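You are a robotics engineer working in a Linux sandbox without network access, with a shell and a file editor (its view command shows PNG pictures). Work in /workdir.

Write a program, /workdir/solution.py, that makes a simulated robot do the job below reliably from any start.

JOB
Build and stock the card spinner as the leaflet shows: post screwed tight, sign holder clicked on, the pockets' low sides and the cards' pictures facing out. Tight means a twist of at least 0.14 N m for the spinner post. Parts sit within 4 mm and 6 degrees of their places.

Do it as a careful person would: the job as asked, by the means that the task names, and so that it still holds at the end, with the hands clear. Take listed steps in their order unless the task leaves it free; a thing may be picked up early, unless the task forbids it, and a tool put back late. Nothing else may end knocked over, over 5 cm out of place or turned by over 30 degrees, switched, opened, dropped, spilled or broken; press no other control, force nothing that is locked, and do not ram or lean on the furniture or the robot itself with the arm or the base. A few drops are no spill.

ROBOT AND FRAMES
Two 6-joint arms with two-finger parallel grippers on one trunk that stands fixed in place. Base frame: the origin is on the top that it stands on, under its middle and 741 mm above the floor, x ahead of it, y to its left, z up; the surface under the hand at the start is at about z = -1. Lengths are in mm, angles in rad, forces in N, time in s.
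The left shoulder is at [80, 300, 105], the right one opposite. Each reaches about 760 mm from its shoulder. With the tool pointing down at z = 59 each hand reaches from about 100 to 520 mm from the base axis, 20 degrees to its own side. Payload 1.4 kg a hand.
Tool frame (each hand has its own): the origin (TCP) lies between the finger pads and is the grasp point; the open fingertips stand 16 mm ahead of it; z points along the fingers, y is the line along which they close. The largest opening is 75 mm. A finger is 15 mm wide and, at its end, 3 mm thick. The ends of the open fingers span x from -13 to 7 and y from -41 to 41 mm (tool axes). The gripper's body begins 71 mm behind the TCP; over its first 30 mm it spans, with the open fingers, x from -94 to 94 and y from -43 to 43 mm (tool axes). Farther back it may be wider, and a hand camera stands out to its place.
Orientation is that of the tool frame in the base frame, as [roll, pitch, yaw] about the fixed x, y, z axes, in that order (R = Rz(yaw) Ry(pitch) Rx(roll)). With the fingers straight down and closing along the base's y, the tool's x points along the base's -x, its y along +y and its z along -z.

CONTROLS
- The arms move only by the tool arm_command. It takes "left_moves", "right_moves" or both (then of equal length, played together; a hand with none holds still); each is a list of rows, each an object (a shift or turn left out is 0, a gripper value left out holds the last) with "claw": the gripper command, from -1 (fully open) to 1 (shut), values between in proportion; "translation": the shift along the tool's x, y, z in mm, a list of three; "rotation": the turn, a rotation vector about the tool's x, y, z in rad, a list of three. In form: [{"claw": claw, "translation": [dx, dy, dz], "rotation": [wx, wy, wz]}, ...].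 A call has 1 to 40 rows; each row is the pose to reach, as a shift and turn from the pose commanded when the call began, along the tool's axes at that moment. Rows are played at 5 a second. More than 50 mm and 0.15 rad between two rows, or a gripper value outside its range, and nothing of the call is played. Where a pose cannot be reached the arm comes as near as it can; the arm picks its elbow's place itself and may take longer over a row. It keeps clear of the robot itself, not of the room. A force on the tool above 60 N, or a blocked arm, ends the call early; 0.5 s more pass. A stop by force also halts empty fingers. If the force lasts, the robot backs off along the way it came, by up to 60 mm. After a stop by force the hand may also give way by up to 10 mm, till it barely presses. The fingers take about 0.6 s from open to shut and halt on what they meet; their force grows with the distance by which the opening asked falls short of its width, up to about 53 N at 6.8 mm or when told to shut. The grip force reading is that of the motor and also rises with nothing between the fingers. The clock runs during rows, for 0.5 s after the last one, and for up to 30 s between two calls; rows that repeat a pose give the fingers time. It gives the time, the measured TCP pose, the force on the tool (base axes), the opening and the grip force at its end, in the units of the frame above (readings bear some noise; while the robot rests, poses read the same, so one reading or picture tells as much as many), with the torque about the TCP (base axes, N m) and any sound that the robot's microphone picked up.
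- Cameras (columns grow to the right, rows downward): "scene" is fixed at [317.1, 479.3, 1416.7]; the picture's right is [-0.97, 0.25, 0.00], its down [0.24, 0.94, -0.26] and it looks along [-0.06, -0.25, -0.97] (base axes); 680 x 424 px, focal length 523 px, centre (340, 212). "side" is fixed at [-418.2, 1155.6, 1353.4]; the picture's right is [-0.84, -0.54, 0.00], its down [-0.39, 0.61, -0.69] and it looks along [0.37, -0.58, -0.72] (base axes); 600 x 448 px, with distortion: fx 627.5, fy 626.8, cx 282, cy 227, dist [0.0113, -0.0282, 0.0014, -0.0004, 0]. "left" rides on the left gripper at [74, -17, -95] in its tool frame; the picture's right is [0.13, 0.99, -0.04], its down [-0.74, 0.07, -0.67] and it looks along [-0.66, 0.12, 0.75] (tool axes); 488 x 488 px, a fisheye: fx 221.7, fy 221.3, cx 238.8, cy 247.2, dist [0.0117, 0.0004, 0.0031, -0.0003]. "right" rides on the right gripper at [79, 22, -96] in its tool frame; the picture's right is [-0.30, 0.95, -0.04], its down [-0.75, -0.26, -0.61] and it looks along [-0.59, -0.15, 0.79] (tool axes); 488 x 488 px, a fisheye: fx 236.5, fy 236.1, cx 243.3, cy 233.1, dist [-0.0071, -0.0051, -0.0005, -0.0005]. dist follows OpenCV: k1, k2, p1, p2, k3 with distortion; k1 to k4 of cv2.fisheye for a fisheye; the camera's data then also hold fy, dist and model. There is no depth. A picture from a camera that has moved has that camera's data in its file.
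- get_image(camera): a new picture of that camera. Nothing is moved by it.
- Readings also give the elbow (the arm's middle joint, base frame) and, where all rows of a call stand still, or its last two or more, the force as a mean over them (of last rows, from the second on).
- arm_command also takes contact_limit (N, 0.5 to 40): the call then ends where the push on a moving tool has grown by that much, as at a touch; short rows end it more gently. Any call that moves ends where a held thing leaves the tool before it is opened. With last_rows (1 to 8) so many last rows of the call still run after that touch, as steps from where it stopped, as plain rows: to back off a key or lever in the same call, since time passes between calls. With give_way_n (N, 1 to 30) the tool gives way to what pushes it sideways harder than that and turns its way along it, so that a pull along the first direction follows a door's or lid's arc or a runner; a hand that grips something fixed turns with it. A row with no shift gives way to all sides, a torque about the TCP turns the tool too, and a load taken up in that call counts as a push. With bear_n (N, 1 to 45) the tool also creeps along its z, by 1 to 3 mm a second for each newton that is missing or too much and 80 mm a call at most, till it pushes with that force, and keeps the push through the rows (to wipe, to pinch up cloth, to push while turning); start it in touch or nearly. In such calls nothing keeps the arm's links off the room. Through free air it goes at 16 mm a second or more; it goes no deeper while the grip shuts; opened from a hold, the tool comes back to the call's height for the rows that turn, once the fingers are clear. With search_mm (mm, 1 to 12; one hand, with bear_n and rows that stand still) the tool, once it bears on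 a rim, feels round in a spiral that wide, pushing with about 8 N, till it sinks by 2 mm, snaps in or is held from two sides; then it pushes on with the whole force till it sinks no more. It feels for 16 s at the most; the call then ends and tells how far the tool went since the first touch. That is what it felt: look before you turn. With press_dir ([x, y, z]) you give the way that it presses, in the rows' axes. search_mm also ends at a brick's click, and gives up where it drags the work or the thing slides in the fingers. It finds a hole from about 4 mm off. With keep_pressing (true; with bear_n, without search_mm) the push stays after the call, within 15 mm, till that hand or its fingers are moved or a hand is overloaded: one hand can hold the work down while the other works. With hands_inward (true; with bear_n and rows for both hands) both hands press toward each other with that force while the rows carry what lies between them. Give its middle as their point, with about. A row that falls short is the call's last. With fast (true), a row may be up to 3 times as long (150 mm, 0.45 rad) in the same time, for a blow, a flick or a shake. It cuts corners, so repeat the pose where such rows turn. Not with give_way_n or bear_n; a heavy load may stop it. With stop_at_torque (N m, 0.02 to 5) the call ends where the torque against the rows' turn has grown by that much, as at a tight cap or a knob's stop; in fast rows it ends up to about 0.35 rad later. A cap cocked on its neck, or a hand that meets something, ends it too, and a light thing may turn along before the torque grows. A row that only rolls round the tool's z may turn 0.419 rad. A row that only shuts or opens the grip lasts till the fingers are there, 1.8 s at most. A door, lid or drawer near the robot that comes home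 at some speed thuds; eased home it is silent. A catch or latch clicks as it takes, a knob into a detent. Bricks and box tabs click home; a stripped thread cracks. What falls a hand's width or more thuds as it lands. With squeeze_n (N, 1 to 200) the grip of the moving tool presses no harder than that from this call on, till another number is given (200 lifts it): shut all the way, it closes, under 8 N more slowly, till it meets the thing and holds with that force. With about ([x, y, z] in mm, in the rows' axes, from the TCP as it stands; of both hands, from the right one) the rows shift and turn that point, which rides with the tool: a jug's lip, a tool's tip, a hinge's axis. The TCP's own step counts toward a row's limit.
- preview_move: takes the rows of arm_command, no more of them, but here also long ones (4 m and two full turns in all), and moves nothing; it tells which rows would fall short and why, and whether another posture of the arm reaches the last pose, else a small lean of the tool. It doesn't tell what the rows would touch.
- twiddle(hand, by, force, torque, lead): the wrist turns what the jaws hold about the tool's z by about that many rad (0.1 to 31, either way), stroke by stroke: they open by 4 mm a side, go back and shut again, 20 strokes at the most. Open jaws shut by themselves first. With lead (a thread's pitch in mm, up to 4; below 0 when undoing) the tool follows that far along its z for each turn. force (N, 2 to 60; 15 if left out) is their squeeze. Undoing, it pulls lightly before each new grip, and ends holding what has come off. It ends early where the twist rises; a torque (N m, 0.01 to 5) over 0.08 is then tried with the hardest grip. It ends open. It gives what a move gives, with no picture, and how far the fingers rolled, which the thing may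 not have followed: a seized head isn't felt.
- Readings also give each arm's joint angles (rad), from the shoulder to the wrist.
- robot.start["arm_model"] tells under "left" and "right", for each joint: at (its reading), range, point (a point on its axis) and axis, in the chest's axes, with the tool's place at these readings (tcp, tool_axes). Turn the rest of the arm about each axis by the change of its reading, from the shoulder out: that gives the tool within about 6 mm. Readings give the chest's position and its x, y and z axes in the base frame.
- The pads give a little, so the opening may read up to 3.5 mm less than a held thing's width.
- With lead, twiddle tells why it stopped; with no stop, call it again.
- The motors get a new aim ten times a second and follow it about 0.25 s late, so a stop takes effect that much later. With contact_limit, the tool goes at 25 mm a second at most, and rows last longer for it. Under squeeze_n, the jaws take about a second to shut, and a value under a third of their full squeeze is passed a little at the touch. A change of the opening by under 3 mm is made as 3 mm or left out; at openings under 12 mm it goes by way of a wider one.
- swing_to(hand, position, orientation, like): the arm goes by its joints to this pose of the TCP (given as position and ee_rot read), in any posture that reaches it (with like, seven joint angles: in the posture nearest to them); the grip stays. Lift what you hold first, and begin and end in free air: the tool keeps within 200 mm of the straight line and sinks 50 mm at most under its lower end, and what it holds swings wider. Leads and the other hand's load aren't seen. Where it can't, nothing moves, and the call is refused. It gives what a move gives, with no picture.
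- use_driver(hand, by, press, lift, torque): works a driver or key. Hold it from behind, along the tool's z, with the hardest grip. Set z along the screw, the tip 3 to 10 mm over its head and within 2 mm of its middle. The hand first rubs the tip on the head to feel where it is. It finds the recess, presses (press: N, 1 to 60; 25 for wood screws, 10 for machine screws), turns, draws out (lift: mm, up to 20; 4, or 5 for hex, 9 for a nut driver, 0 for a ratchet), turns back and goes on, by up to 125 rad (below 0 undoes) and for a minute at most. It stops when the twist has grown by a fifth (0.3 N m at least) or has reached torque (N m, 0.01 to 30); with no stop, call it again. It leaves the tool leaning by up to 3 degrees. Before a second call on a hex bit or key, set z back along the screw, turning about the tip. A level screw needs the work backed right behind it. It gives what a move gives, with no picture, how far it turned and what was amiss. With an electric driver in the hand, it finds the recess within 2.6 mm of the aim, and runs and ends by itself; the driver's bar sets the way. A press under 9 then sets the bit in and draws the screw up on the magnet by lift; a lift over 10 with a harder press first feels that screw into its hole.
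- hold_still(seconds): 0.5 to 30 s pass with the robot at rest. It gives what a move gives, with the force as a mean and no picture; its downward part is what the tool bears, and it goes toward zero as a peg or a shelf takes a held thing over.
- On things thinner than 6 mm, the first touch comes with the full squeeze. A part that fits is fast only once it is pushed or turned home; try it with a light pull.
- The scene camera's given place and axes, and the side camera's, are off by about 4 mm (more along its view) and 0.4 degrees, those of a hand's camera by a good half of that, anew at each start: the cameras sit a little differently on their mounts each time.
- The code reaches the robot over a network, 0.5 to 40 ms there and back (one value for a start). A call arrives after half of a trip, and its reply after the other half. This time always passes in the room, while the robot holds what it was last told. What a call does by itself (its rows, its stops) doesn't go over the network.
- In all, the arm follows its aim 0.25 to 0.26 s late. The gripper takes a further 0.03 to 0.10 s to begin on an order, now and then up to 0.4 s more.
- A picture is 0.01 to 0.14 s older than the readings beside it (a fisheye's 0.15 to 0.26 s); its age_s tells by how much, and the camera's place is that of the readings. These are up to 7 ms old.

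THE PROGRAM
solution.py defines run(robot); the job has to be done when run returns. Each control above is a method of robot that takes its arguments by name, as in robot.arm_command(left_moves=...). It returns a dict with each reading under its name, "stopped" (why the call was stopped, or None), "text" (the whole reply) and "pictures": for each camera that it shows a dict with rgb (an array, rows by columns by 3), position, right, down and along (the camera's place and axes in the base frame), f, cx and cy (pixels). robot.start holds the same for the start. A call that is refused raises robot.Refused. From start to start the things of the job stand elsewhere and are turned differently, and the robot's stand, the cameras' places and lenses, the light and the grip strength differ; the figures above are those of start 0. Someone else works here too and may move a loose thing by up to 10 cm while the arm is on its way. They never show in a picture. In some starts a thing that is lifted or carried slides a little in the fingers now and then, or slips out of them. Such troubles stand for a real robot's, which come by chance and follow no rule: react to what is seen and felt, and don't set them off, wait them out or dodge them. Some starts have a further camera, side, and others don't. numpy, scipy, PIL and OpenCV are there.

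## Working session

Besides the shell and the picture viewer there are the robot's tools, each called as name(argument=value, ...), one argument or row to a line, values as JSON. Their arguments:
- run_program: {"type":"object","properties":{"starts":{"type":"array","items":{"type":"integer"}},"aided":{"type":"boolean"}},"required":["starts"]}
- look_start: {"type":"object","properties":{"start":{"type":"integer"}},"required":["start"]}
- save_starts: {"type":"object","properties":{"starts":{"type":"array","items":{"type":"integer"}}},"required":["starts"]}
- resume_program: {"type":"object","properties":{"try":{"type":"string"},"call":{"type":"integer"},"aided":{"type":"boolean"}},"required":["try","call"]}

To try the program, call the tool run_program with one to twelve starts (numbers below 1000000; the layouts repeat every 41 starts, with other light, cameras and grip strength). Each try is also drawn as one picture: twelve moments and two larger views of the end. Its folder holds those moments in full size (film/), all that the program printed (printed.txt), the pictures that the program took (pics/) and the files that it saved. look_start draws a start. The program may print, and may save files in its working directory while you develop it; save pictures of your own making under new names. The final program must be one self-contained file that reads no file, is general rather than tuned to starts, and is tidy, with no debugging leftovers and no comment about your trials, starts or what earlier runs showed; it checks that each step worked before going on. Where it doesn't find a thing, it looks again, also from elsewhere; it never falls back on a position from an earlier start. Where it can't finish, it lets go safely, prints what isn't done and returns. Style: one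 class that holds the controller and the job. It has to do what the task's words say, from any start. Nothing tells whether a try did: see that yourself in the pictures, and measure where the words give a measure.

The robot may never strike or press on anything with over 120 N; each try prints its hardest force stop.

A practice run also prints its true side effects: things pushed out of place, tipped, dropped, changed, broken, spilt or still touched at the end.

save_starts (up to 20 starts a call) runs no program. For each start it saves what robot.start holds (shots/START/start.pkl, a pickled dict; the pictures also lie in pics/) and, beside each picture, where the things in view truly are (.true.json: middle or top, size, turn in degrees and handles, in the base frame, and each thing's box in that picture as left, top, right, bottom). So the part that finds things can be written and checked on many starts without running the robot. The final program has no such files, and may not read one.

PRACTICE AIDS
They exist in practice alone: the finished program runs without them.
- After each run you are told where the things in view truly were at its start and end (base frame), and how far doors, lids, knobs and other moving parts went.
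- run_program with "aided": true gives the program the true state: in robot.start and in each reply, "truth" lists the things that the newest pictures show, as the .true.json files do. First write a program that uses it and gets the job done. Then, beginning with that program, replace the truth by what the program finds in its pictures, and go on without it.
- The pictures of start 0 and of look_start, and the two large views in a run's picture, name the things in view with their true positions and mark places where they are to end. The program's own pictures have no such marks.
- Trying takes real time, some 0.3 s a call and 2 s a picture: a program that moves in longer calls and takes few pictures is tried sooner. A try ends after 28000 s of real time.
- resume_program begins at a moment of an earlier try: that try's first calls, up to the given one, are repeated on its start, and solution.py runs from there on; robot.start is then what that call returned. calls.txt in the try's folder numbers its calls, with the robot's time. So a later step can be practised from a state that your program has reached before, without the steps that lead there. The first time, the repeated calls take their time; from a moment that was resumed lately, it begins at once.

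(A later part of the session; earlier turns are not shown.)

```bash
cd /workdir && cat src/q_job.py src/r_steps.py
```

```text
    # ------------------------------------------------------------------------ handling a part

    def root(self, thing):
        return self.root(thing.on) if thing.on else thing

    def as_one(self, thing):
        """The shape, in a thing's frame, of all that it is joined to, and the other bodies."""
        parts = self.stack(self.root(thing))
        return joined([(part.kind.shape, inverse(thing.pose) @ part.pose) for part in parts]), self.bodies(*parts)

    def refit_stack(self, root, views):
        """Measures where the rack or the spinner stands, and how the turntable is turned."""
        turning = self.turntable.on is root
        base = self.turntable if turning else root
        shape, bodies = self.as_one(base)
        found = [fit(views, shape, base.pose @ turn(2, angle * DEG), [2, 2, 0.3, 0, 0, 0.01 + 0.04 * turning, 0], bodies)
                 for angle in ((0, -10, 10, -20, 20, -31, 31) if turning else (0,))]
        shares = np.array([f.share for f in found])  #D
        found = max(found, key=lambda each: each.share)
        plog('stack', [v.call for v in views], shares, found.count, 'moved', (difference(found.pose, base.pose) * [1, 1, 1, 57, 57, 57])[[0, 1, 2, 5]].round(1), dev_err(base.kind, found.pose))  #D
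        if found.count > 80 and found.share > 0.3:
            self.relocate(root, shift(*difference(found.pose, base.pose)[:3]) @ root.pose)
            self.relocate(base, found.pose)
            return True
        return False

    def refit(self, thing, views):
        """Measures a standing thing afresh; tells whether it is still there."""
        flat, leaning = len(thing.kind.yaws) > 1, thing.kind.name == "card"
        found = self.measure(thing, views, [1.2, 1.2, 0.5, 0, 0.03 * leaning, 0.015 * flat, 0])
        if found.share > 0.2:
            self.relocate(thing, found.pose)
        return found.share > 0.2

    def check_hold(self, hand, kind):
        """Makes sure that the fingers are as far apart as a kind of part is thick."""
        if not max(kind.thickness - 4, 1) < self.arms[hand].gap < kind.thickness + 2.5:
            raise RuntimeError(f"the {kind.name} is not between the fingers")

    def take_hold(self, hand, thing, grip):
        """Grips a thing, after a last look at it."""
        arm, kind = self.arms[hand], thing.kind
        clear = inverse(thing.pose) @ self.way_out(hand, kind, thing.pose, grip, [thing])[1]
        if not self.travel(hand, self.motors(hand, thing.pose @ clear), kind.opening):
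            raise RuntimeError(f"there is no way to the {kind.name}")
        if not self.refit(thing, [self.look(hand)]):
            raise RuntimeError(f"the {kind.name} is no longer where it was")
        self.settle(hand, thing.pose @ clear, PAD * UP, 1.5)
        self.glide(hand, [shift(z=4) @ thing.pose @ grip])
        self.settle(hand, thing.pose @ grip, PAD * UP, 0.8)
        self.move_fingers(hand, 0, kind.squeeze)
        self.check_hold(hand, kind)
        slip = to_vector(inverse(self.tool(hand)) @ thing.pose @ grip)
        arm.held, arm.in_hand = thing, to_pose(slip * [1, 0, 1, 0, 1, 0]) @ inverse(grip)

    def sight_in(self, hand, seat, hands):
        """Measures the pose of a held thing against its seat, by the cameras of some hands."""
        arm = self.arms[hand]
        thing, views = arm.held, [self.look(each) for each in hands]
        self.check_hold(hand, thing.kind)
        thing.pose = self.tool(hand) @ arm.in_hand
        if not any(self.refit_stack(self.root(seat.on), [view]) for view in views):
            raise RuntimeError(f"the {seat.on.kind.name} is no longer where it was")
        mouth, (shape, bodies) = seat.on.pose @ seat.pose @ shift(z=seat.depth), self.as_one(seat.on)
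        for view, (spread, within) in itertools.product(views, ((2.0, np.inf), (0.6, 65))):
            seen = fit([view], shape, seat.on.pose, [spread] * 3 + [0] * 4, bodies, mouth, within)
            plog('  anchor', view.hand, seen.share, seen.count, difference(seat.on.pose, seen.pose)[:3].round(1))  #D
            view.pose = shift(*difference(seat.on.pose, seen.pose)[:3]) @ view.pose
        if seat.on.kind.name == "pocket":
            seat.on.pose = self.measure(seat.on, views, [0.5, 0.5, 0, 0, 0, 0.015, 0]).pose
        turning = 0.03 * (thing is self.turntable)
        found = self.measure(thing, views, [1.5, 0.8, 1.5, 0.006, 0.025, 0.006 + turning, 0],
                             pivot=self.tool(hand) @ shift(z=PAD))
        thing.pose, arm.in_hand = found.pose, inverse(self.tool(hand)) @ found.pose

    def seen_from(self, goal, hand):
        """Where a held thing is, in the frame of its goal."""
        return (inverse(goal) @ self.tool(hand) @ self.arms[hand].in_hand)[:3, 3]

    def line_up(self, hand, seat, hands):
        """Brings a held thing just over the mouth of its seat."""
        arm = self.arms[hand]
        hover = seat.pose @ shift(arm.held.kind.stand_off, 0, seat.depth + HOVER)
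        for _ in range(3):
            self.sight_in(hand, seat, hands)
            miss = difference(arm.held.pose, seat.on.pose @ hover)
            if norm(miss * [1, 1, 0.3, 30, 30, 30]) < 1.2:
                break
            self.settle(hand, seat.on.pose @ hover @ inverse(arm.in_hand), arm.in_hand[:3, 3], 0.6)

    def lower(self, hand, goal, depth):
        """Lowers a held thing into its seat. Where it comes down on the rim, it tries again a
        little to the sides. Tells whether it got in."""
        arm, height = self.arms[hand], depth + HOVER - 4
        grip = inverse(arm.in_hand)
        for x, y in SEARCH:
            place, aim = goal @ shift(x - arm.held.kind.stand_off / 5, y), height + 4
            self.glide(hand, [place @ shift(z=aim) @ grip], 30)
            while height - aim < 4.5 and aim > -10:
                aim -= 4
                self.glide(hand, [place @ shift(z=aim) @ grip], 20)
                height = self.seen_from(goal, hand)[2]
            plog('PECK', arm.held.kind.name, x, y, self.seen_from(goal, hand).round(1), 'aim', aim, 'depth', depth)  #D
            if height < np.clip(depth / 2, 3.3, 5):
                self.glide(hand, [self.tool(hand) @ shift(z=1.5)], 30)
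                return True
        return False

    def insert(self, hand, seat):
        """Carries a held thing to its seat and puts it in, with the other hand watching."""
        arm, thing = self.arms[hand], self.arms[hand].held
        above = seat.on.pose @ seat.pose @ shift(thing.kind.stand_off, 0, self.headroom(seat))
        if not self.travel(hand, self.motors(hand, above @ inverse(arm.in_hand))):
            raise RuntimeError(f"there is no way for the {thing.kind.name}")
        self.check_hold(hand, thing.kind)
        thing.pose = self.tool(hand) @ arm.in_hand
        if not seat.depth:
            self.settle(hand, shift(z=-6) @ above @ inverse(arm.in_hand), arm.in_hand[:3, 3], 1.5)
            return self.lower(hand, seat.on.pose @ seat.pose, 0)
        half = min(thing.kind.shape.corners[:, 1].max(), 44) * (thing.kind.name in ("pocket", "card"))
        mouth = apply(seat.on.pose @ seat.pose, [(8, y, seat.depth + 2) for y in (-half, 0, half)])
        eye = (self.tool(hand) @ arm.mount)[:3, 3]
        watching = self.aim_camera(OTHER[hand], mouth, 180, self.bodies(), [eye], 0.4)
        for _ in range(3):
            self.line_up(hand, seat, (hand, OTHER[hand])[:1 + watching])
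            if self.lower(hand, seat.on.pose @ seat.pose, seat.depth):
                return True
            self.glide(hand, [above @ inverse(arm.in_hand)])
        return False

    def let_go(self, hand):
        """Opens the fingers and draws them clear of the thing that they held."""
        arm = self.arms[hand]
        thing, arm.held = arm.held, None
        pose = self.tool(hand) @ arm.in_hand
        self.play(hand, [arm.aim], press=0)
        self.move_fingers(hand, thing.kind.opening)
        self.glide(hand, [self.way_out(hand, thing.kind, pose, inverse(arm.in_hand), [thing, thing.on])[1]])

    # ------------------------------------------------------------------------ the job's steps

    def arc(self, hand, grip):
        """The longest clockwise run of grips, around the post's axis, that a hand can go through."""
        grips = [turn(2, angle * DEG) @ grip for angle in range(0, -360, -6)]
        axis = shift(*self.post.pose[:3, 3])
        free = [self.strain(hand, axis @ each, self.post.kind.opening, [self.post]) < 4 for each in grips]
        runs = itertools.groupby(zip(free * 2, grips * 2), key=lambda pair: pair[0])
        run = max(([each for _, each in pairs] for reached, pairs in runs if reached), key=len, default=[])
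        return run[max(0, len(run) // 2 - 15):][:31]

    def screw_on(self, hand):
        """Turns the held post on its stud, stroke by stroke, till the twist shows that it is tight.
        Where the foot turns along before that, the hand presses it down harder."""
        arm, post, press, strokes = self.arms[hand], self.post, 4.0, []
        post.pose = self.foot.pose @ shift(z=self.size * SPINDLE)
        arc = self.arc(hand, shift(z=THREAD / 2) @ inverse(arm.in_hand))
        first = int(np.argmin([norm(difference(grip, self.tool(hand))[3:]) for grip in arc]))
        for _ in range(450 // len(arc)):
            tools = [shift(*post.pose[:3, 3]) @ grip for grip in arc]
            aims = [self.motors(hand, shift(*arm.bias) @ tool) for tool in tools]
            friction = np.median(strokes[1:], 0) if strokes[1:] else np.full(len(arc), np.inf)
            twists, firm = np.zeros(len(arc)), 0
            for end in range(first // 3 * 3 + 3, len(arc), 3):
                self.play(hand, aims[max(first, end - 2):end + 1], press=press)
                twists[end] = self.reply[hand + "_torque"][2]
                firm = firm + 1 if twists[end] - friction[end] > TIGHT else 0
                if firm == 2:
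                    break
            strokes.append(twists)
            plog('TWIST', press, twists[3::3])  #D
            self.play(hand, [arm.aim], press=0)
            self.move_fingers(hand, post.kind.opening)
            before, views = self.turntable.pose, [self.look(each) for each in HANDS]
            self.refit_stack(self.foot, views)
            standing = self.measure(post, views, [0.5, 0.5, 3, 0, 0, 0, 0]).change[2]
            plog('STANDING', standing, tr('post'), tr('foot'))  #D
            if firm == 2 and standing < THREAD / 2:
                return
            if norm(difference(self.turntable.pose, before)[3:]) > 0.15:
                press = min(press + 6, 16)
            self.play(hand, aims[end::-1], press=0)
            self.settle(hand, shift(*post.pose[:3, 3]) @ arc[0], PAD * UP, 1.6)
            self.move_fingers(hand, 0)
            first = 0
        raise RuntimeError("the post does not get tight")

    def click_on(self, hand):
        """Presses the held holder down, harder and harder, till it clicks."""
        arm, clicked = self.arms[hand], False
        for press in range(3, 49, 3):
            self.play(hand, [arm.aim], press=press)
            plog('PRESS', press, self.seen_from(self.holder.pose, hand), self.reply.get('sound')); peek(self, 'holder', 'post')  #D
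            clicked = "click" in self.reply["text"]
            if clicked:
                break
        self.play(hand, [arm.aim], press=0)

    def spin(self, angle):
        """Turns the turntable toward an angle, by a pocket or a card on it."""
        hand, part, grip, steps = self.plan_spin(angle)
        plog('SPIN', hand, part.kind.name, angle / DEG, steps[-1] / DEG)  #D
        seated = part.pose
        self.take_hold(hand, part, grip)
        grip, part.pose = inverse(self.turntable.pose) @ self.tool(hand), seated
        tools = [self.turntable.pose @ turn(2, step) @ grip for step in steps[-1] * eased(1.5 * len(steps))]
        self.play(hand, [self.motors(hand, shift(*self.arms[hand].bias) @ tool) for tool in tools], press=1.5)
        self.relocate(self.turntable, self.turntable.pose @ turn(2, steps[-1]))
        self.let_go(hand)
        self.refit_stack(self.foot, [self.look(hand)])

    def carry_out(self, move):
        """Takes a part to a seat, makes it fast, and checks that it sits there."""
        hand, thing, seat = move.hand, move.thing, move.seat
        plog('MOVE', thing.kind.name, hand, move.cost, 'to', seat.on.kind.name, 'pitch', round(np.arctan2(-move.grip[2, 0], -move.grip[2, 2]) / DEG), apply(move.grip, PAD * UP).round(), 'call', DEV.calls, 't', self.reply['time_s'])  #D
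        self.take_hold(hand, thing, move.grip)
        thing.on = None
        self.glide(hand, [thing.pose @ shift(z=thing.kind.rise) @ move.grip], 30)
        if not self.insert(hand, seat):
            raise RuntimeError(f"the {thing.kind.name} does not go in")
        thing.pose, thing.on = seat.on.pose @ seat.pose, seat.on
        if thing is self.post and seat.on is self.foot:
            self.screw_on(hand)
        if thing is self.holder and seat.on is self.post:
            self.click_on(hand)
        self.let_go(hand)
        views = [self.look(each) for each in HANDS]
        found = self.measure(thing, views, [1.5, 1.5, 3, 0.02, 0.02, 0.02, 0])
        plog('DONE', thing.kind.name, found.share, (found.change[:6] * [1, 1, 1, 57, 57, 57]).round(1), dev_err(thing.kind, thing.pose))  #D

    def mount(self, parts):
        """Puts all the parts of one kind on the spinner."""
        while waiting := [part for part in parts if self.root(part) is not self.foot]:
            move = self.next_move(waiting)
            if move.spin:
                self.spin(move.spin)
            else:
                self.carry_out(move)
            self.park_both()
            DEV.n += 1; dev_state(self, '%s%d' % (parts[0].kind.name, len(waiting)) + 's' * bool(move.spin))  #D

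    def park_both(self):
        for hand in HANDS * 2:
            self.park(hand)

    def build(self):
        self.park_both()
        for parts in ([self.bearing], [self.turntable], [self.post], self.pockets, self.cards,
                      [self.holder], [self.sign]):
            self.mount(parts)
```

```bash
cd /workdir && cat src/o_plan.py src/p_hand.py
```

```text
    # ------------------------------------------------------------------------ keeping clear

    def bodies(self, *but):
        return [(thing.kind.shape, thing.pose) for thing in self.things
                if not any(thing is other for other in but)]

    def balls(self, hand, joints, gap):
        """The middles and radii of balls that fill an arm, and of points on what it holds."""
        arm = self.arms[hand]
        bent = joints + self.sag(hand, joints)
        middles, radii = arm_balls(hand, bent + arm.error.joints, gap, arm.mount)
        load = np.zeros((0, 3))
        if arm.held:
            load = apply(true_pose(hand, bent, arm.error) @ arm.in_hand, arm.held.kind.shape.edges[::3, :3])
        return np.vstack([apply(arm.error.root, middles), load]), np.r_[radii, np.zeros(len(load))]

    def space_of(self, hand):
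        """The balls that fill a resting arm."""
        arm = self.arms[hand]
        if arm.space[0] is not arm.aim:
            middles, radii = self.balls(hand, arm.aim, OPEN)
            arm.space = arm.aim, middles[(radii > 6) | (radii == 0)], radii[(radii > 6) | (radii == 0)]
        return arm.space[1:]

    def clearance(self, hand, joints, gap=None, touching=()):
        """The least distance from an arm and its load to all else. The fingers and the load may
        meet the things that they are touching."""
        arm = self.arms[hand]
        middles, radii = self.balls(hand, joints, arm.gap if gap is None else gap)
        first_finger = np.count_nonzero(radii) - 2 * len(FINGER_BALLS)
        index = np.arange(len(radii))
        bulky, outer = index < first_finger, index >= LINK_BALLS
        local = apply(inverse(self.zone.pose), middles[2:])[:, :2]
        others, their_radii = self.space_of(OTHER[hand])
        own = np.vstack([middles[:4], ARM_ROOT[hand] - 30 * UP, ARM_ROOT[hand] - 70 * UP])
        gaps = [(middles[:, 2] - radii - self.floor - np.where(bulky, 25, -25))[2:],
                np.minimum(local - self.zone.low, self.zone.high - local).min(1) - radii[2:],
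                norm(middles[:, :2]) - radii - 75,
                self.clutter.query(middles, distance_upper_bound=100)[0] - radii - 14,
                (cdist(middles, others) - their_radii).min(1) - radii - 30,
                cdist(middles[outer], own).min(1) - radii[outer] - 58]
        for each in self.things:
            shape, local = each.kind.shape, apply(inverse(each.pose), middles)
            near = norm(local - shape.middle) < shape.reach + radii + 30
            if any(each is touched for touched in touching):
                near &= bulky
            if each is not arm.held and near.any():
                gaps.append(distance_to(shape, local[near]) - radii[near])
        self.why = int(np.argmin([each.min() for each in gaps]))  #D
        return min(each.min() for each in gaps)

    def route(self, hand, goal):
        """Postures by which an arm gets to a goal, clear of everything."""
        start = self.arms[hand].aim
        ends = [(forward(hand, joints)[:3, 3], self.clearance(hand, joints)) for joints in (start, goal)]

        def clear(a, b, margin):
            count = int(abs(a - b).max() / 0.025) + 2
            for joints in self.rng.permutation(np.linspace(a, b, count)):
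                place = forward(hand, joints)[:3, 3]
                need = min([margin] + [min(room, 6) - 2 + norm(place - end) / 10 for end, room in ends])
                if self.clearance(hand, joints) < need:
                    return False
            return True

        def escapes(joints):
            pose = forward(hand, joints)
            ways = [shift(z=up) @ pose @ shift(z=-back) for up, back in ((40, 0), (0, 50), (60, 40), (120, 0))]
            ways = [np.minimum(solve(hand, way), JOINT_HIGH) for way in ways]
            ways += [joints - [0, lift, bend, 0, 0, 0] for lift, bend in ((0.15, 0.1), (0.3, 0), (0.3, 0.25))]
            ways += [np.r_[joints[0], PARKED[1:4], joints[4:]], np.r_[joints[0], PARKED[1:]]]
            ways += list(joints + self.rng.normal(size=(8, 6)) * 0.2 - [0, 0.2, 0, 0, 0, 0])
            return [way for way in ways if joint_room(way) >= 0]

        for margin in (25, 15, 7):
            if clear(start, goal, margin):
                return [goal]
            outs, ins = ([end] + [way for way in escapes(end) if clear(end, way, margin)]
                         for end in (start, goal))
            pairs = sorted(itertools.product(outs, ins),
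                           key=lambda pair: norm(np.diff([start, *pair, goal], axis=0)).sum())
            for out, back in pairs:
                if clear(out, back, margin):
                    return [way for way in (out, back) if way is not start and way is not goal] + [goal]
        return None

    def travel(self, hand, goal, gap=None):
        """Goes to a posture by a clear route; tells whether it got there."""
        arm, postures = self.arms[hand], self.route(hand, goal)
        plog('route', hand, postures and len(postures), goal)  #D
        arm.bias = np.zeros(3)
        return bool(postures) and self.follow(hand, postures, 0.7 if arm.held else 1.0, gap=gap)

    def berth(self, hand):
        """An arm's raised posture, swung as far aside as there is room."""
        postures = [(PARKED + [swing, 0, 0, 0, 0, 0]) * MIRROR[hand] for swing in (0.9, 0.6, 0.3)]
        return next((joints for joints in postures if self.clearance(hand, joints, OPEN) > 28), PARKED)

    def park(self, hand):
        """Takes an arm up and out of the way."""
        berth = self.berth(hand)
        if norm(self.arms[hand].aim - berth) > 0.05:
            self.travel(hand, berth)

    # ------------------------------------------------------------------------ finding the parts

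    def viewpoints(self, hand, points, distance, bodies, avoid=(), height=0.8):
        """Postures from which a hand's camera sees points, the best first: near the distance and
        the height (an angle), and from other directions than the eyes to avoid."""
        target, mount, options = np.mean(points, 0), self.arms[hand].mount, []
        lows, highs = (0.8, -np.pi, 0.2, -0.6, -0.2, -0.9), (2.4, np.pi, 1.45, 0.6, 0.25, 0.9)
        for far, yaw, rise, pan, tilt, roll in self.rng.uniform(lows, highs, (2500, 6)):
            look = hand_pose(target, yaw, np.pi / 2 - rise) @ shift(z=-far * distance)
            tool = look @ turn(2, roll) @ turn(0, 0.6 * pan) @ turn(1, 0.22 + tilt) @ shift(*-mount[:3, 3])
            joints = self.motors(hand, tool)
            if joint_room(joints) > 0.02:
                apart = min([1.1] + [norm(unit(eye - target) + look[:3, 2]) for eye in avoid])
                options.append((abs(np.log(far)) + 0.5 * abs(rise - height) - apart, joints, look[:3, 3]))
        other = self.arms[OTHER[hand]]
        bodies = bodies + arm_bodies(OTHER[hand], other.aim + other.error.joints, other.gap, other.error.root)
        clear = ((cost + 2 * hidden(points, eye, bodies).mean(), joints)
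                 for cost, joints, eye in sorted(options, key=FIRST) if self.clearance(hand, joints, OPEN) > 30)
        return [joints for _, joints in sorted(itertools.islice(clear, 80), key=FIRST)]

    def aim_camera(self, hand, points, distance, bodies=(), avoid=(), height=0.8):
        """Moves a hand's camera to see points; tells whether it could."""
        postures = self.viewpoints(hand, points, distance, list(bodies), avoid, height)
        return any(self.travel(hand, joints, OPEN) for joints in postures[:3])

    def views_around(self, hand, place, count, distance=230):
        views = []
        for _ in range(count):
            if self.aim_camera(hand, place[None], distance, avoid=[view.pose[:3, 3] for view in views]):
                views.append(self.look(hand))
        return views

    def nearer_hand(self, place):
        return min(HANDS, key=lambda hand: norm(place - ARM_ROOT[hand]))

    def seek(self, name, views, bodies, centre=(300, 0), extent=(330, 820), growth=0.0):
        """The fit of the likeliest thing of a kind in the views, if there is one."""
        kind, best, best_score = self.kinds[name], None, 0.17
        spread = [3, 3, 5, 0, 0, 0.08 * (len(kind.yaws) * len(kind.turns) > 1), growth]
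        for pose, response in likely_poses(views, kind, bodies, np.r_[centre, self.floor + 4], extent):
            for angle in kind.turns:
                found = fit(views, kind.shape, pose @ turn(2, angle), spread, bodies)
                if found.share * np.sqrt(response) > best_score and found.share > 0.3:
                    best, best_score = found, found.share * np.sqrt(response)
        plog('seek', name, best and (best.pose[:3, 3], round(heading(best.pose) / DEG), round(float(best.share), 2)), best_score)  #D
        return best

    def discover(self, name, views, **options):
        """Adds the thing of a kind that the views show; takes further views if they show none."""
        for attempt in range(3):
            found = self.seek(name, views, self.bodies(), **options)
            if found:
                self.resize(found.growth)
                return self.add(name, found.pose)
            for hand in HANDS:
                for posture in OVERLOOKS[attempt::3]:
                    self.follow(hand, [REST, (0.7 * posture + 0.3 * REST) * MIRROR[hand]])
                    views.append(self.look(hand))
                self.follow(hand, [REST])
        raise RuntimeError(f"the {name} was not found")

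    def add(self, name, pose, on=None):
        self.things.append(SimpleNamespace(kind=self.kinds[name], pose=pose, on=on))
        return self.things[-1]

    def resize(self, growth):
        if abs(growth) > 1e-4:
            self.size *= 1 + growth
            self.kinds = kit(self.size)
            for thing in self.things:
                thing.kind = self.kinds[thing.kind.name]

    def relocate(self, thing, pose):
        """Gives a thing a new pose; what sits on it goes along."""
        for other in self.things:
            if other.on is thing:
                self.relocate(other, pose @ inverse(thing.pose) @ other.pose)
        thing.pose = pose

    def measure(self, thing, views, spread, poses=None, pivot=None):
        """The best fit of a thing in the nearest views, starting from its pose or from several."""
        views = sorted(views, key=lambda view: norm(view.pose[:3, 3] - thing.pose[:3, 3]))[:14]
        found = [fit(views, thing.kind.shape, pose, spread, self.bodies(thing), pivot)
                 for pose in poses or [thing.pose]]
        dev_fit(self, thing, views, spread, found, pivot)  #D
        return max(found, key=lambda each: each.share)

    def mark_bounds(self, cloud):
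        """Notes the clutter around the parts, and the zone that the arms keep to, clear of walls."""
        cloud = cloud[cloud[:, 2] > self.floor + 28]
        for shape, pose in self.bodies():
            cloud = cloud[distance_to(shape, apply(inverse(pose), cloud)) > 22]
        self.clutter = KDTree(cloud)
        back = inverse(self.rack.pose)
        corners = np.vstack([apply(back @ pose, shape.corners) for shape, pose in self.bodies()])[:, :2]
        arms = np.vstack([apply(back, self.balls(hand, joints, OPEN)[0][:LINK_BALLS])
                          for hand in HANDS for joints in (REST, PARKED)])[:, :2]
        self.zone = SimpleNamespace(pose=self.rack.pose,
                                    low=np.minimum(corners.min(0) - [400, 290], arms.min(0) - 95),
                                    high=np.maximum(corners.max(0) + [200, 290], arms.max(0) + 95))

    def survey(self):
        """Calibrates the arms and finds all the parts, first from afar and then from near by."""
        views = self.overlook()
        cloud = self.calibrate(views)
        self.turntable = self.discover("turntable", views, growth=0.04)
        self.foot = self.discover("foot", views)
        self.floor = self.foot.pose[2, 3]
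        self.rack = self.discover("full rack", views)
        if (inverse(self.rack.pose) @ self.foot.pose)[1, 3] < 0:    # its cards stand away from the foot
            self.rack.pose = self.rack.pose @ turn(2, np.pi)
        self.post = self.discover("post", views)
        self.mark_bounds(cloud)
        sights = [self.post.pose[:3, 3], self.foot.pose[:3, 3], apply(self.rack.pose, [0, CARD_ROW / 2, 0])]
        self.floor += 70    # till the low parts are known too
        for hand in HANDS:
            for place in sights:
                far = norm(place - ARM_ROOT[hand])
                count = 3 if hand == self.nearer_hand(place) else 2 if far < 650 else 1
                views += self.views_around(hand, place + 40 * UP, count)
            self.park(hand)
        cloud = self.calibrate(views)
        self.resize(self.measure(self.turntable, views, [3, 3, 3, 0, 0, 0.02, 0.01]).growth)
        for thing in self.things:
            thing.pose = self.measure(thing, views, [3, 3, 3, 0, 0, 0.02, 0]).pose
        self.floor = self.foot.pose[2, 3]
        self.holder, self.bearing, self.sign = (self.discover(name, views)
                                                for name in ("holder", "bearing", "sign"))
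        self.board = SimpleNamespace(kind=SimpleNamespace(name="board"), pose=self.turntable.pose, on=None)
        self.take_stock(views)
        self.mark_bounds(cloud)

    def take_stock(self, views):
        """Measures each pocket and card in the rack, and which way it faces."""
        self.rack.kind = self.kinds["rack"]
        self.pockets, self.cards = (
            [self.add(name, self.rack.pose @ shift(*self.size * np.array([x, y, RACK])), self.rack)
             for x in RACK_PLACES] for name, y in (("pocket", 0), ("card", CARD_ROW)))
        for card in self.cards * 2:
            stand = upright(card.pose[:3, 3], heading(self.rack.pose))
            leans = [stand @ turn(1, angle * DEG) for angle in (-4, 0, 4)]
            card.pose = self.measure(card, views, [1, 1, 0.3, 0, 0.02, 0.01, 0], leans).pose
        for pocket in self.pockets:
            ways = [pocket.pose, pocket.pose @ turn(2, np.pi)]
            pocket.pose = self.measure(pocket, views, [0.7, 0.7, 0.3, 0, 0, 0.01, 0], ways).pose
        for card in self.cards:
            self.find_picture(card, views)

    def find_picture(self, card, views):
        """Turns a card's pose so that it faces the way that its printed side does."""
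        across, up = np.meshgrid(np.linspace(-24, 24, 33), np.linspace(CARD - 31, CARD - 5, 19))
        patch, votes = apply(card.pose, self.size * np.dstack([0 * up, across, up])), 0.0
        for view in views:
            way = view.pose[:3, 3] - patch.mean((0, 1))
            facing = unit(way) @ card.pose[:3, 0]
            seen, darkness = print_seen(view, patch, self.bodies(card))
            weight = seen ** 2 * max(0, abs(facing) - 0.15) * (250 / max(norm(way), 200)) ** 4
            votes += weight * np.sign(facing) * np.log(np.clip(darkness / 0.018, 0.4, 4))
        plog('picture', votes)  #D
        card.pose = card.pose @ turn(2, np.pi * (votes < 0))

    # ------------------------------------------------------------------------ planning a move

    def strain(self, hand, tool, gap, touching):
        """How near a tool pose brings an arm to the end of its reach, or to other things."""
        joints = self.motors(hand, tool)
        room = joint_room(joints)
        clearance = self.clearance(hand, joints, gap, touching=touching) if room > 0.03 else 0
        if clearance < 2:
            return np.inf
        stretch = norm(chain(hand, joints)[0][3] - ARM_ROOT[hand])
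        return (3 * max(0, 1 - clearance / 16) ** 2 + max(0, 1 - room / 0.2) ** 2
                + max(0, stretch - 400) / 100 + 0.3 * joints[4] ** 2)

    def way_out(self, hand, kind, pose, grip, touching=()):
        """The strain and the pose at which the open fingers are clear of a thing: above it, drawn
        back from it, or beside it."""
        tool = pose @ grip
        height = kind.shape.corners[:, 2].max() - apply(grip, PAD * UP)[2] + 22
        width = 18 - apply(inverse(grip), kind.shape.corners)[:, 0].min()
        ways = [(0.0, height * UP), (0.0, tool[:3, 2] * height / tool[2, 2]),
                (1.0, -width * unit(tool[:3, 0] * [1, 1, 0]) / abs(tool[2, 2]))]
        best = np.inf, shift(z=height) @ tool
        for detour, way in ways:
            if detour < best[0]:
                clear = shift(*way) @ tool
                best = min(best, (detour + self.strain(hand, clear, kind.opening, touching), clear), key=FIRST)
        return best

    def awkwardness(self, hand, kind, pose, grip, rise, touching):
        """The greatest strain in gripping a thing at a pose, lifting it there and leaving it."""
        worst = 0
        for height in (rise, 0):
            worst = max(worst, self.strain(hand, shift(z=height) @ pose @ grip, kind.opening, touching))
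            if worst == np.inf:
                return worst
        return max(worst, self.way_out(hand, kind, pose, grip, touching)[0])

    def stack(self, thing):
        """A thing and all that sits on it."""
        return [thing] + [each for other in self.things if other.on is thing for each in self.stack(other)]

    def seats(self, kind):
        """The free seats for a kind of part on the spinner."""
        parts = self.stack(self.foot)
        taken = [part.pose[:3, 3] for part in parts if part.kind is kind]
        return [SimpleNamespace(on=host, pose=pose, depth=kind.depth)
                for host in parts if host.kind.name == kind.host for pose in kind.seats
                if all(norm((host.pose @ pose)[:3, 3] - place) > 20 for place in taken)]

    def headroom(self, seat):
        """How high over its seat a thing is clear of it."""
        return seat.depth + HOVER + 6 + self.size * (HIGH_WALL - LOW_WALL) * (seat.on.kind.name == "pocket")

    def ways_to_take(self, thing):
        """The cost, hand and grip of each way to pick a thing up, and its turn that the grip is for."""
        kind, ways = thing.kind, []
        for grip, hand in itertools.product(kind.grips, HANDS):
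            strain, angle = min((self.awkwardness(hand, kind, thing.pose @ turn(2, angle), grip, kind.rise, [thing]),
                                 angle) for angle in kind.alike)
            cost = strain + 2.5 * (1 + grip[2, 2]) + (apply(grip, PAD * UP)[1] / 30) ** 2
            ways.append((cost, hand, grip, angle))
        return sorted(ways, key=FIRST)

    def plan(self, things, seats, spins=(0.0,)):
        """The least awkward way to take one of some things to one of some seats, after one of
        some turns of the turntable."""
        best, unspun = SimpleNamespace(cost=np.inf), self.turntable.pose
        ways = [(*way, thing) for thing in things for way in self.ways_to_take(thing)]
        for spin in sorted(spins, key=abs):
            self.relocate(self.turntable, unspun @ turn(2, spin))
            toil, tried = (0.8 + 0.2 * abs(spin)) * (spin != 0), set()
            for cost, hand, grip, angle, thing in sorted(ways, key=FIRST):
                if cost + toil >= best.cost or (hand, id(grip)) in tried:
                    continue
                tried.add((hand, id(grip)))
                for seat in seats:
                    total = cost + toil + self.awkwardness(hand, thing.kind, seat.on.pose @ seat.pose, grip,
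                                                           self.headroom(seat), [thing, seat.on])
                    if total < best.cost:
                        turned = SimpleNamespace(**{**vars(seat), "pose": seat.pose @ turn(2, -angle)})
                        best = SimpleNamespace(cost=total, thing=thing, hand=hand, spin=spin, seat=turned,
                                               grip=turn(2, angle) @ grip)
        self.relocate(self.turntable, unspun)
        return best

    def resting_places(self, kind):
        """Seats away from the spinner, where a part can be left and gripped anew."""
        if kind.name in ("pocket", "card"):
            row = CARD_ROW * (kind.name == "card")
            places = [(self.rack, (x, row, RACK), TAB, (0, np.pi)) for x in RACK_PLACES]
        else:
            yaws = np.arange(0, 180, 30) * DEG if kind.name == "sign" else [0]
            places = [(self.board, place, 0, yaws) for place in rim(60, 0, 4)[:, :3]]
            places += [(self.rack, (x, 42, RACK), 0, yaws) for x in RACK_PLACES[::2]]
        seats = [SimpleNamespace(on=on, pose=upright(self.size * np.array(place), yaw), depth=self.size * depth)
                 for on, place, depth, yaws in places for yaw in yaws]
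        return [seat for seat in seats if all(norm((seat.on.pose @ seat.pose - thing.pose)[:3, 3]) > 25
                                              for thing in self.things if thing is not seat.on)]

    def plan_relay(self, thing, seats, spins):
        """The least awkward way to set a thing down so that it can be taken on to one of some seats."""
        options, pose = [(np.inf, None)], thing.pose
        for place in self.resting_places(thing.kind):
            first = self.plan([thing], [place])
            if first.cost < min(options, key=FIRST)[0]:
                thing.pose = place.on.pose @ place.pose
                options.append((first.cost + self.plan([thing], seats, spins).cost, first))
                thing.pose = pose
        return min(options, key=FIRST)

    def plan_spin(self, angle):
        """The hand, the pocket or card and the grip that take the turntable farthest toward an
        angle, and the steps of that turn."""
        unspun, steps = self.turntable.pose, []
        options = [(0.0, hand, part, grip) for part in self.stack(self.turntable)[1:] if len(self.stack(part)) == 1
                   for grip in part.kind.grips if abs(apply(grip, PAD * UP)[1]) < 1 for hand in HANDS]
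        for step in np.linspace(0, angle, int(abs(angle) / 0.11) + 2):
            self.relocate(self.turntable, unspun @ turn(2, step))
            going = [(max(cost, self.awkwardness(hand, part.kind, part.pose, grip, 0, [part]) + 1 + grip[2, 2]),
                      hand, part, grip) for cost, hand, part, grip in options]
            going = [option for option in going if option[0] < 3]
            if not going:
                break
            options, steps = going, steps + [step]
        self.relocate(self.turntable, unspun)
        if len(steps) < 2:
            raise RuntimeError("no hand can turn the turntable")
        return *min(options, key=lambda option: option[0] + (option[2].kind.name == "card"))[1:], steps

    def next_move(self, waiting):
        """The plan for the next of some parts of one kind: to its seat, or to a better place."""
        seats = self.seats(waiting[0].kind)
        spinning = waiting[0].kind.name in ("pocket", "card") and len(self.stack(self.turntable)) > 1
        spins = np.arange(-168, 181, 12) * DEG if spinning else [0.0]
        move = self.plan(waiting, seats, spins)
        if move.cost > 5:
            cost, relay = min((self.plan_relay(thing, seats, spins) for thing in waiting), key=FIRST)
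            move = relay if cost + 1 < move.cost else move
        if move.cost == np.inf:
            raise RuntimeError(f"no hand can take the {waiting[0].kind.name} to its place")
        return move
```

```bash
cd /workdir && cat src/d_parts.py src/y_dev.py exp/e9.py dev/tt dev/embed.py
```

```text
# ---------------------------------------------------------------------------- the parts

# The kit's measures at size 1; its true size is found from the turntable. Each part's frame lies
# in the middle of its underside. The low side of a pocket and the picture of a card face along x.
COLLAR, SPINDLE, STUD = 20.0, 73.0, 85.0
BEARING, DISC, HUB = 10.0, 15.5, 38.0
SLOT_CIRCLE, SLOT_STEP = 78.1, 72 * DEG
POST_SHOULDER, POST, THREAD = 107.5, 115.5, 5.4
HOLDER, SOCKET = 29.2, 14.0
TAB, POCKET_FLOOR, LOW_WALL, HIGH_WALL = 11.0, 3.3, 33.0, 63.0
CARD = 119.5
RACK, RACK_PLACES, CARD_ROW = 17.0, 46.6 * np.arange(-2, 3), -113.3


def kit(size):
    """The kinds of parts: their shapes, and by what colour, section and turns they are found."""
    slot = frame((-5.2, 5.2), (-21, 21), 0)
    slots = [turn(2, i * SLOT_STEP) @ shift(SLOT_CIRCLE, 0, DISC) for i in range(5)]
    ovals = [moved(shift(x, 0, 42) @ np.diag([1, 37, 21, 1]) @ turn(1, np.pi / 2), rim(1, 0, 60))
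             for x in (-1.7, 1.7)]
    rack = box((-116.5, 116.5), (-171.3, 61.7), (0, RACK))
    shapes = {
        "foot": shape_of([drum(65.2, 0, 8.2), drum(23.3, 13.7, COLLAR, 19.1), drum(6.7, COLLAR, SPINDLE),
                          drum(2.3, SPINDLE, STUD), hull(drum(64, 8, 13.5, 23).corners)]),
        "bearing": shape_of([drum(19.1, 0, BEARING)], [rim(7.6, BEARING - 1)]),
        "turntable": shape_of([drum(100.4, 0, DISC), drum(18.6, DISC, HUB - 0.4)],
                              [moved(pose, slot) for pose in slots] + [rim(6.8, HUB - 0.4)]),
        "post": shape_of([drum(11.3, 0, 3), drum(11.3, 3, 7, 7.5), drum(7.5, 7, POST_SHOULDER),
                          drum(5.8, POST_SHOULDER, POST)]),
        "holder": shape_of([drum(13.3, 0, 25), drum(13.3, 25, HOLDER, 12)], [rim(4.5, HOLDER - 1.5)]),
        "sign": shape_of([hull(np.vstack(ovals)[::2, :3], ovals), drum(4, 0, 24)]),
        "pocket": shape_of([box((-6.3, -3.1), (-48.3, 48.3), (0, HIGH_WALL)),
                            box((-3.1, 6.3), (-48.3, 48.3), (0, LOW_WALL)),
                            box((-4, 4), (-19.5, 19.5), (-TAB, 0))],
                           [frame((-3.1, 3.1), (-45.1, 45.1), LOW_WALL)]),
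        "card": shape_of([box((-1.5, 1.5), (-43.7, 43.7), (0, CARD))]),
        "rack": shape_of([rack], [moved(shift(x, 0, RACK), slot) for x in RACK_PLACES]),
        "full rack": shape_of([rack] + [box((x - 5, x + 5), (-48.3, 48.3), (RACK, RACK + HIGH_WALL))
                                        for x in RACK_PLACES]
                              + [hull(box((x - 2, x + 2), (CARD_ROW - 44, CARD_ROW + 44),
                                          (RACK, RACK + CARD)).corners) for x in RACK_PLACES]),
    }
    any_way, one_way, two_ways = np.arange(-90, 90, 6) * DEG, [0.0], [0.0, np.pi]
    # The colour, the section that has it, the yaws of that section, the turns that leave the
    # section alike, and the mass (kg).
    traits = {
        "foot": ("white", [drum(62, 5, 9)], one_way, one_way, 0.8),
        "bearing": ("steel", [drum(17, 8, 10)], one_way, one_way, 0.05),
        "turntable": ("pink", [drum(17, 28, 32)], one_way, np.arange(4) * SLOT_STEP / 4, 0.6),
        "post": ("brass", [drum(6, 73, 77)], one_way, one_way, 0.12),
        "holder": ("pink", [drum(12, 16, 20)], one_way, one_way, 0.01),
        "sign": ("white", [box((-1, 1), (-32, 32), (40, 44))], any_way, one_way, 0.01),
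        "pocket": ("teal", [box((-4, 4), (-46, 46), (23, 27))], any_way, two_ways, 0.04),
        "card": ("white", [box((-1, 1), (-41, 41), (88, 92))], any_way, one_way, 0.01),
        "rack": (None, [rack], any_way, one_way, 0.5),
        "full rack": ("teal", [box((x - 3, x + 3), (-46, 46), (62, 66)) for x in RACK_PLACES],
                      any_way, two_ways, 0.8),
    }
    kinds = {name: SimpleNamespace(name=name, shape=scaled(shapes[name], size), colour=colour,
                                   section=scaled(shape_of(section), size), yaws=yaws, turns=turns,
                                   mass=mass * size ** 3)
             for name, (colour, section, yaws, turns, mass) in traits.items()}
    # Where the pads may go, how thick the part is there, the turns that leave it alike for the
    # fingers, their squeeze (N), and how far it rises till it is free.
    all_ways = np.arange(0, 360, 15) * DEG
    holds = {
        "bearing": ([(0, 0, 11 / size)], 38.2, all_ways, 40, 20),
        "turntable": ([(0, 0, 29)], 37.2, all_ways, 200, 25),
        "post": ([(0, 0, 70), (0, 0, 88)], 15.0, all_ways, 200, 30),
        "holder": ([(0, 0, 19)], 26.6, all_ways, 200, 25),
        "sign": ([(0, 0, 46)], 3.4, two_ways, 30, 25),
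        "pocket": ([(-4.7, y, 49) for y in (0, -17, 17, -34, 34)], 3.2, one_way, 40, 25),
        "card": ([(0, y, CARD - z) for y in (0, -24, 24) for z in (18, 38)], 3.0, one_way, 25, 22),
    }
    for name, (pads, thickness, alike, squeeze, rise) in holds.items():
        grips = [hand_pose(size * np.array(pad), yaw * DEG, pitch * DEG) @ shift(z=-PAD) for pad in pads
                 for yaw in ((90, -90) if alike is one_way else (90,)) for pitch in range(-40, 73, 8)]
        vars(kinds[name]).update(grips=grips, thickness=size * thickness, alike=alike, squeeze=squeeze,
                                 opening=size * thickness + (17 if thickness > 6 else 14), rise=rise)
    # The part that it sits on, its poses there, and how deep it goes in.
    seats = {
        "bearing": ("foot", [upright(COLLAR * UP, yaw) for yaw in all_ways], STUD - COLLAR),
        "turntable": ("foot", [upright((COLLAR + BEARING) * UP, yaw) for yaw in all_ways],
                      STUD - COLLAR - BEARING),
        "post": ("foot", [upright((SPINDLE + THREAD) * UP, yaw) for yaw in all_ways], STUD - SPINDLE - THREAD),
        "holder": ("post", [upright(POST_SHOULDER * UP, yaw) for yaw in all_ways], POST - POST_SHOULDER),
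        "sign": ("holder", [upright((HOLDER - SOCKET) * UP, yaw) for yaw in all_ways], SOCKET),
        "pocket": ("turntable", slots, TAB),
        "card": ("pocket", [shift(1.0, 0, POCKET_FLOOR) @ turn(1, -3 * DEG)], LOW_WALL - POCKET_FLOOR),
    }
    for name, (host, poses, depth) in seats.items():
        vars(kinds[name]).update(host=host, depth=size * depth, stand_off=6.0 * (name == "card"),
                                 seats=[shift(*(size - 1) * pose[:3, 3]) @ pose for pose in poses])
    return kinds


import pickle, sys, traceback
np.set_printoptions(precision=2, suppress=True, linewidth=200)
DEV = SimpleNamespace(log=[], views=[], calls=0, truth={}, extra=[], n=0, miss=[])
def plog(*a):
    with open('trace.txt', 'a') as f: print(*[round(float(x), 2) if isinstance(x, (float, np.floating)) else x for x in a], file=f)
def dev_call(self, h, n):
    d = self.reply; a = self.arms[h]; f = sys._getframe(1); names = []
    while f and len(names) < 3:
        if f.f_code.co_name not in ('play',): names.append(f.f_code.co_name)
        f = f.f_back
    ex = [l for l in d['text'].split('\n') if not l.startswith(('left_', 'right_', 'time_s', 'chest', 'left joints', 'right joints'))]
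    tag = '<'.join(names[:2])
    if tag != 'glide<settle' or ex: plog(' ', DEV.calls, h[0], tag, n, self.tool(h)[:3, 3].round(1), 'lag', (a.read[:3, 3] - forward(h, a.aim)[:3, 3]).round(1), 'F', np.round(d[h + '_force']).astype(int), 'Tz', d[h + '_torque'][2], 'gap', d[h + '_finger_gap'], d[h + '_grip_force'], 't', d['time_s'], *ex)
    DEV.log.append((tag, h, a.aim.copy(), a.joints.copy(), {k: v for k, v in d.items() if k not in ('pictures', 'truth')}))
def dev_view(self, v):
    v.call = DEV.calls; v.truth = DEV.truth; DEV.views.append(v)
TRUE_NAMES = {'foot': 'spinner foot', 'bearing': 'thrust bearing', 'turntable': 'spinner turntable', 'post': 'spinner post', 'holder': 'sign holder', 'sign': 'oval sign', 'pocket': 'card pocket', 'card': 'sleeved greeting'}
def dev_err(kind, pose, truth=None):
    c = apply(pose, kind.shape.middle); T = [t for t in (truth or DEV.truth or []) if t['name'] == TRUE_NAMES.get(kind.name)]
    if not T: return ''
    t = min(T, key=lambda t: norm(c - t['centre']))
    y = {'pocket': 360, 'card': 360, 'sign': 180, 'turntable': 72}.get(kind.name)
    return 'err %s' % (c - t['centre']).round(1) + (' yaw %.0f' % wrap(heading(pose) / DEG + 90 - t['yaw'], y) if y else '') + ' tilt %.1f/%s' % (lean(pose) / DEG, t['tilt'])
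def dev_fit(self, thing, views, spread, found, pivot):
    b = max(found, key=lambda f: f.share)
    plog('fit', len(DEV.extra), thing.kind.name, [v.call for v in views] if len(views) < 5 else len(views), 'share', np.array([f.share for f in found]), b.count, 'd', (b.change[:6] * [1, 1, 1, 57, 57, 57]).round(1), dev_err(thing.kind, b.pose, [t for v in views[:4] for t in v.truth or []]))
    DEV.extra.append(dict(name=thing.kind.name, calls=[v.call for v in views], spread=spread, pivot=pivot, start=thing.pose, pose=b.pose, size=self.size, others=[(t.kind.name, t.pose) for t in self.things if t is not thing]))
def dev_world(job):
    T = [t for v in DEV.views[-14:] for t in v.truth or []]
    for t in job.things: plog('  world', t.kind.name, t.pose[:3, 3].round(1), round(heading(t.pose) / DEG), dev_err(t.kind, t.pose, T))
def dev_state(job, tag):
    plog('STATE', tag, DEV.calls)
    pickle.dump({k: v for k, v in vars(job).items() if k not in ('robot', 'reply')}, open('state_%s.pkl' % tag, 'wb'))
def dev_load(job, blob, calls):
    import base64, lzma; fresh = job.arms
    vars(job).update(pickle.loads(lzma.decompress(base64.b64decode(blob)))); DEV.calls = calls
    job.kinds = kit(job.size)
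    for h, a in job.arms.items(): vars(a).update({**vars(fresh[h]), **vars(a)})
    job.note(job.robot.start)
    for t in job.things: t.kind = job.kinds[t.kind]; t.pose = to_pose(to_vector(t.pose))
class Spy:
    def __init__(self, robot): self.r = robot; self.start = robot.start; self.Refused = robot.Refused
    def __getattr__(self, name):
        def f(**k):
            r = getattr(self.r, name)(**k); DEV.calls += 1
            if name == 'get_image': DEV.truth = r.get('truth')
            return r
        return f
def dev_save(job):
    keep = ('hand', 'lens', 'mount', 'joints', 'stance', 'pose', 'call', 'truth')
    pickle.dump(dict(log=DEV.log, extra=DEV.extra, views=[{k: getattr(v, k) for k in keep} for v in DEV.views], err={h: a.error for h, a in job.arms.items()}), open('log.pkl', 'wb'))
def run(robot):
    job = SpinnerJob(Spy(robot))
    try: experiment(job)
    except Exception: plog(traceback.format_exc()); print(traceback.format_exc()[-400:])
    dev_save(job)
def tr(name):
    return [(t['centre'], t['yaw'], t['tilt']) for t in DEV.truth or [] if t['name'] == TRUE_NAMES[name]]
def peek(job, *names):
    job.robot.get_image(camera='side' if 'side' in job.robot.start.get('pictures', {}) else 'scene')
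    plog('TRUE', *[(n, tr(n)) for n in names])
def experiment(job):
    restore(job); z = job.size; job.post.on = job.foot
    job.board = SimpleNamespace(kind=SimpleNamespace(name="board"), pose=shift(300, 472, 4), on=None)
    job.build()
#!/bin/bash
# tt run [grep pattern] : compact trace
grep -E "${2:-.}" runs/$1*/trace.txt | sed -E 's/np.float64//g; s/\.0([, ])/\1/g; s/ +/ /g; s/^runs.[0-9]*_start//; s/.trace.txt//' | tr -d "()[]'," | sed -E 's/ +/ /g' | cut -c1-${3:-170}
import sys,pickle,lzma,base64,glob,re
run=glob.glob('/workdir/runs/'+sys.argv[1])[0];tag=sys.argv[2]
d=pickle.load(open(f'{run}/state_{tag}.pkl','rb'))
import numpy as np
from scipy.spatial import KDTree
d.pop('kinds')
for t in d['things']: t.kind=t.kind.name
d['clutter']=KDTree(np.unique((d['clutter'].data/8).round(),axis=0)*8)
call=[int(l.split()[2]) for l in open(run+'/trace.txt') if l.startswith('STATE '+tag+' ')][-1]
open('/workdir/exp/blob.py','w').write('def restore(job): dev_load(job, %r, %d)\n'%(base64.b64encode(lzma.compress(pickle.dumps(d))),call))
print(run.split('/')[-1],'call',call)
```

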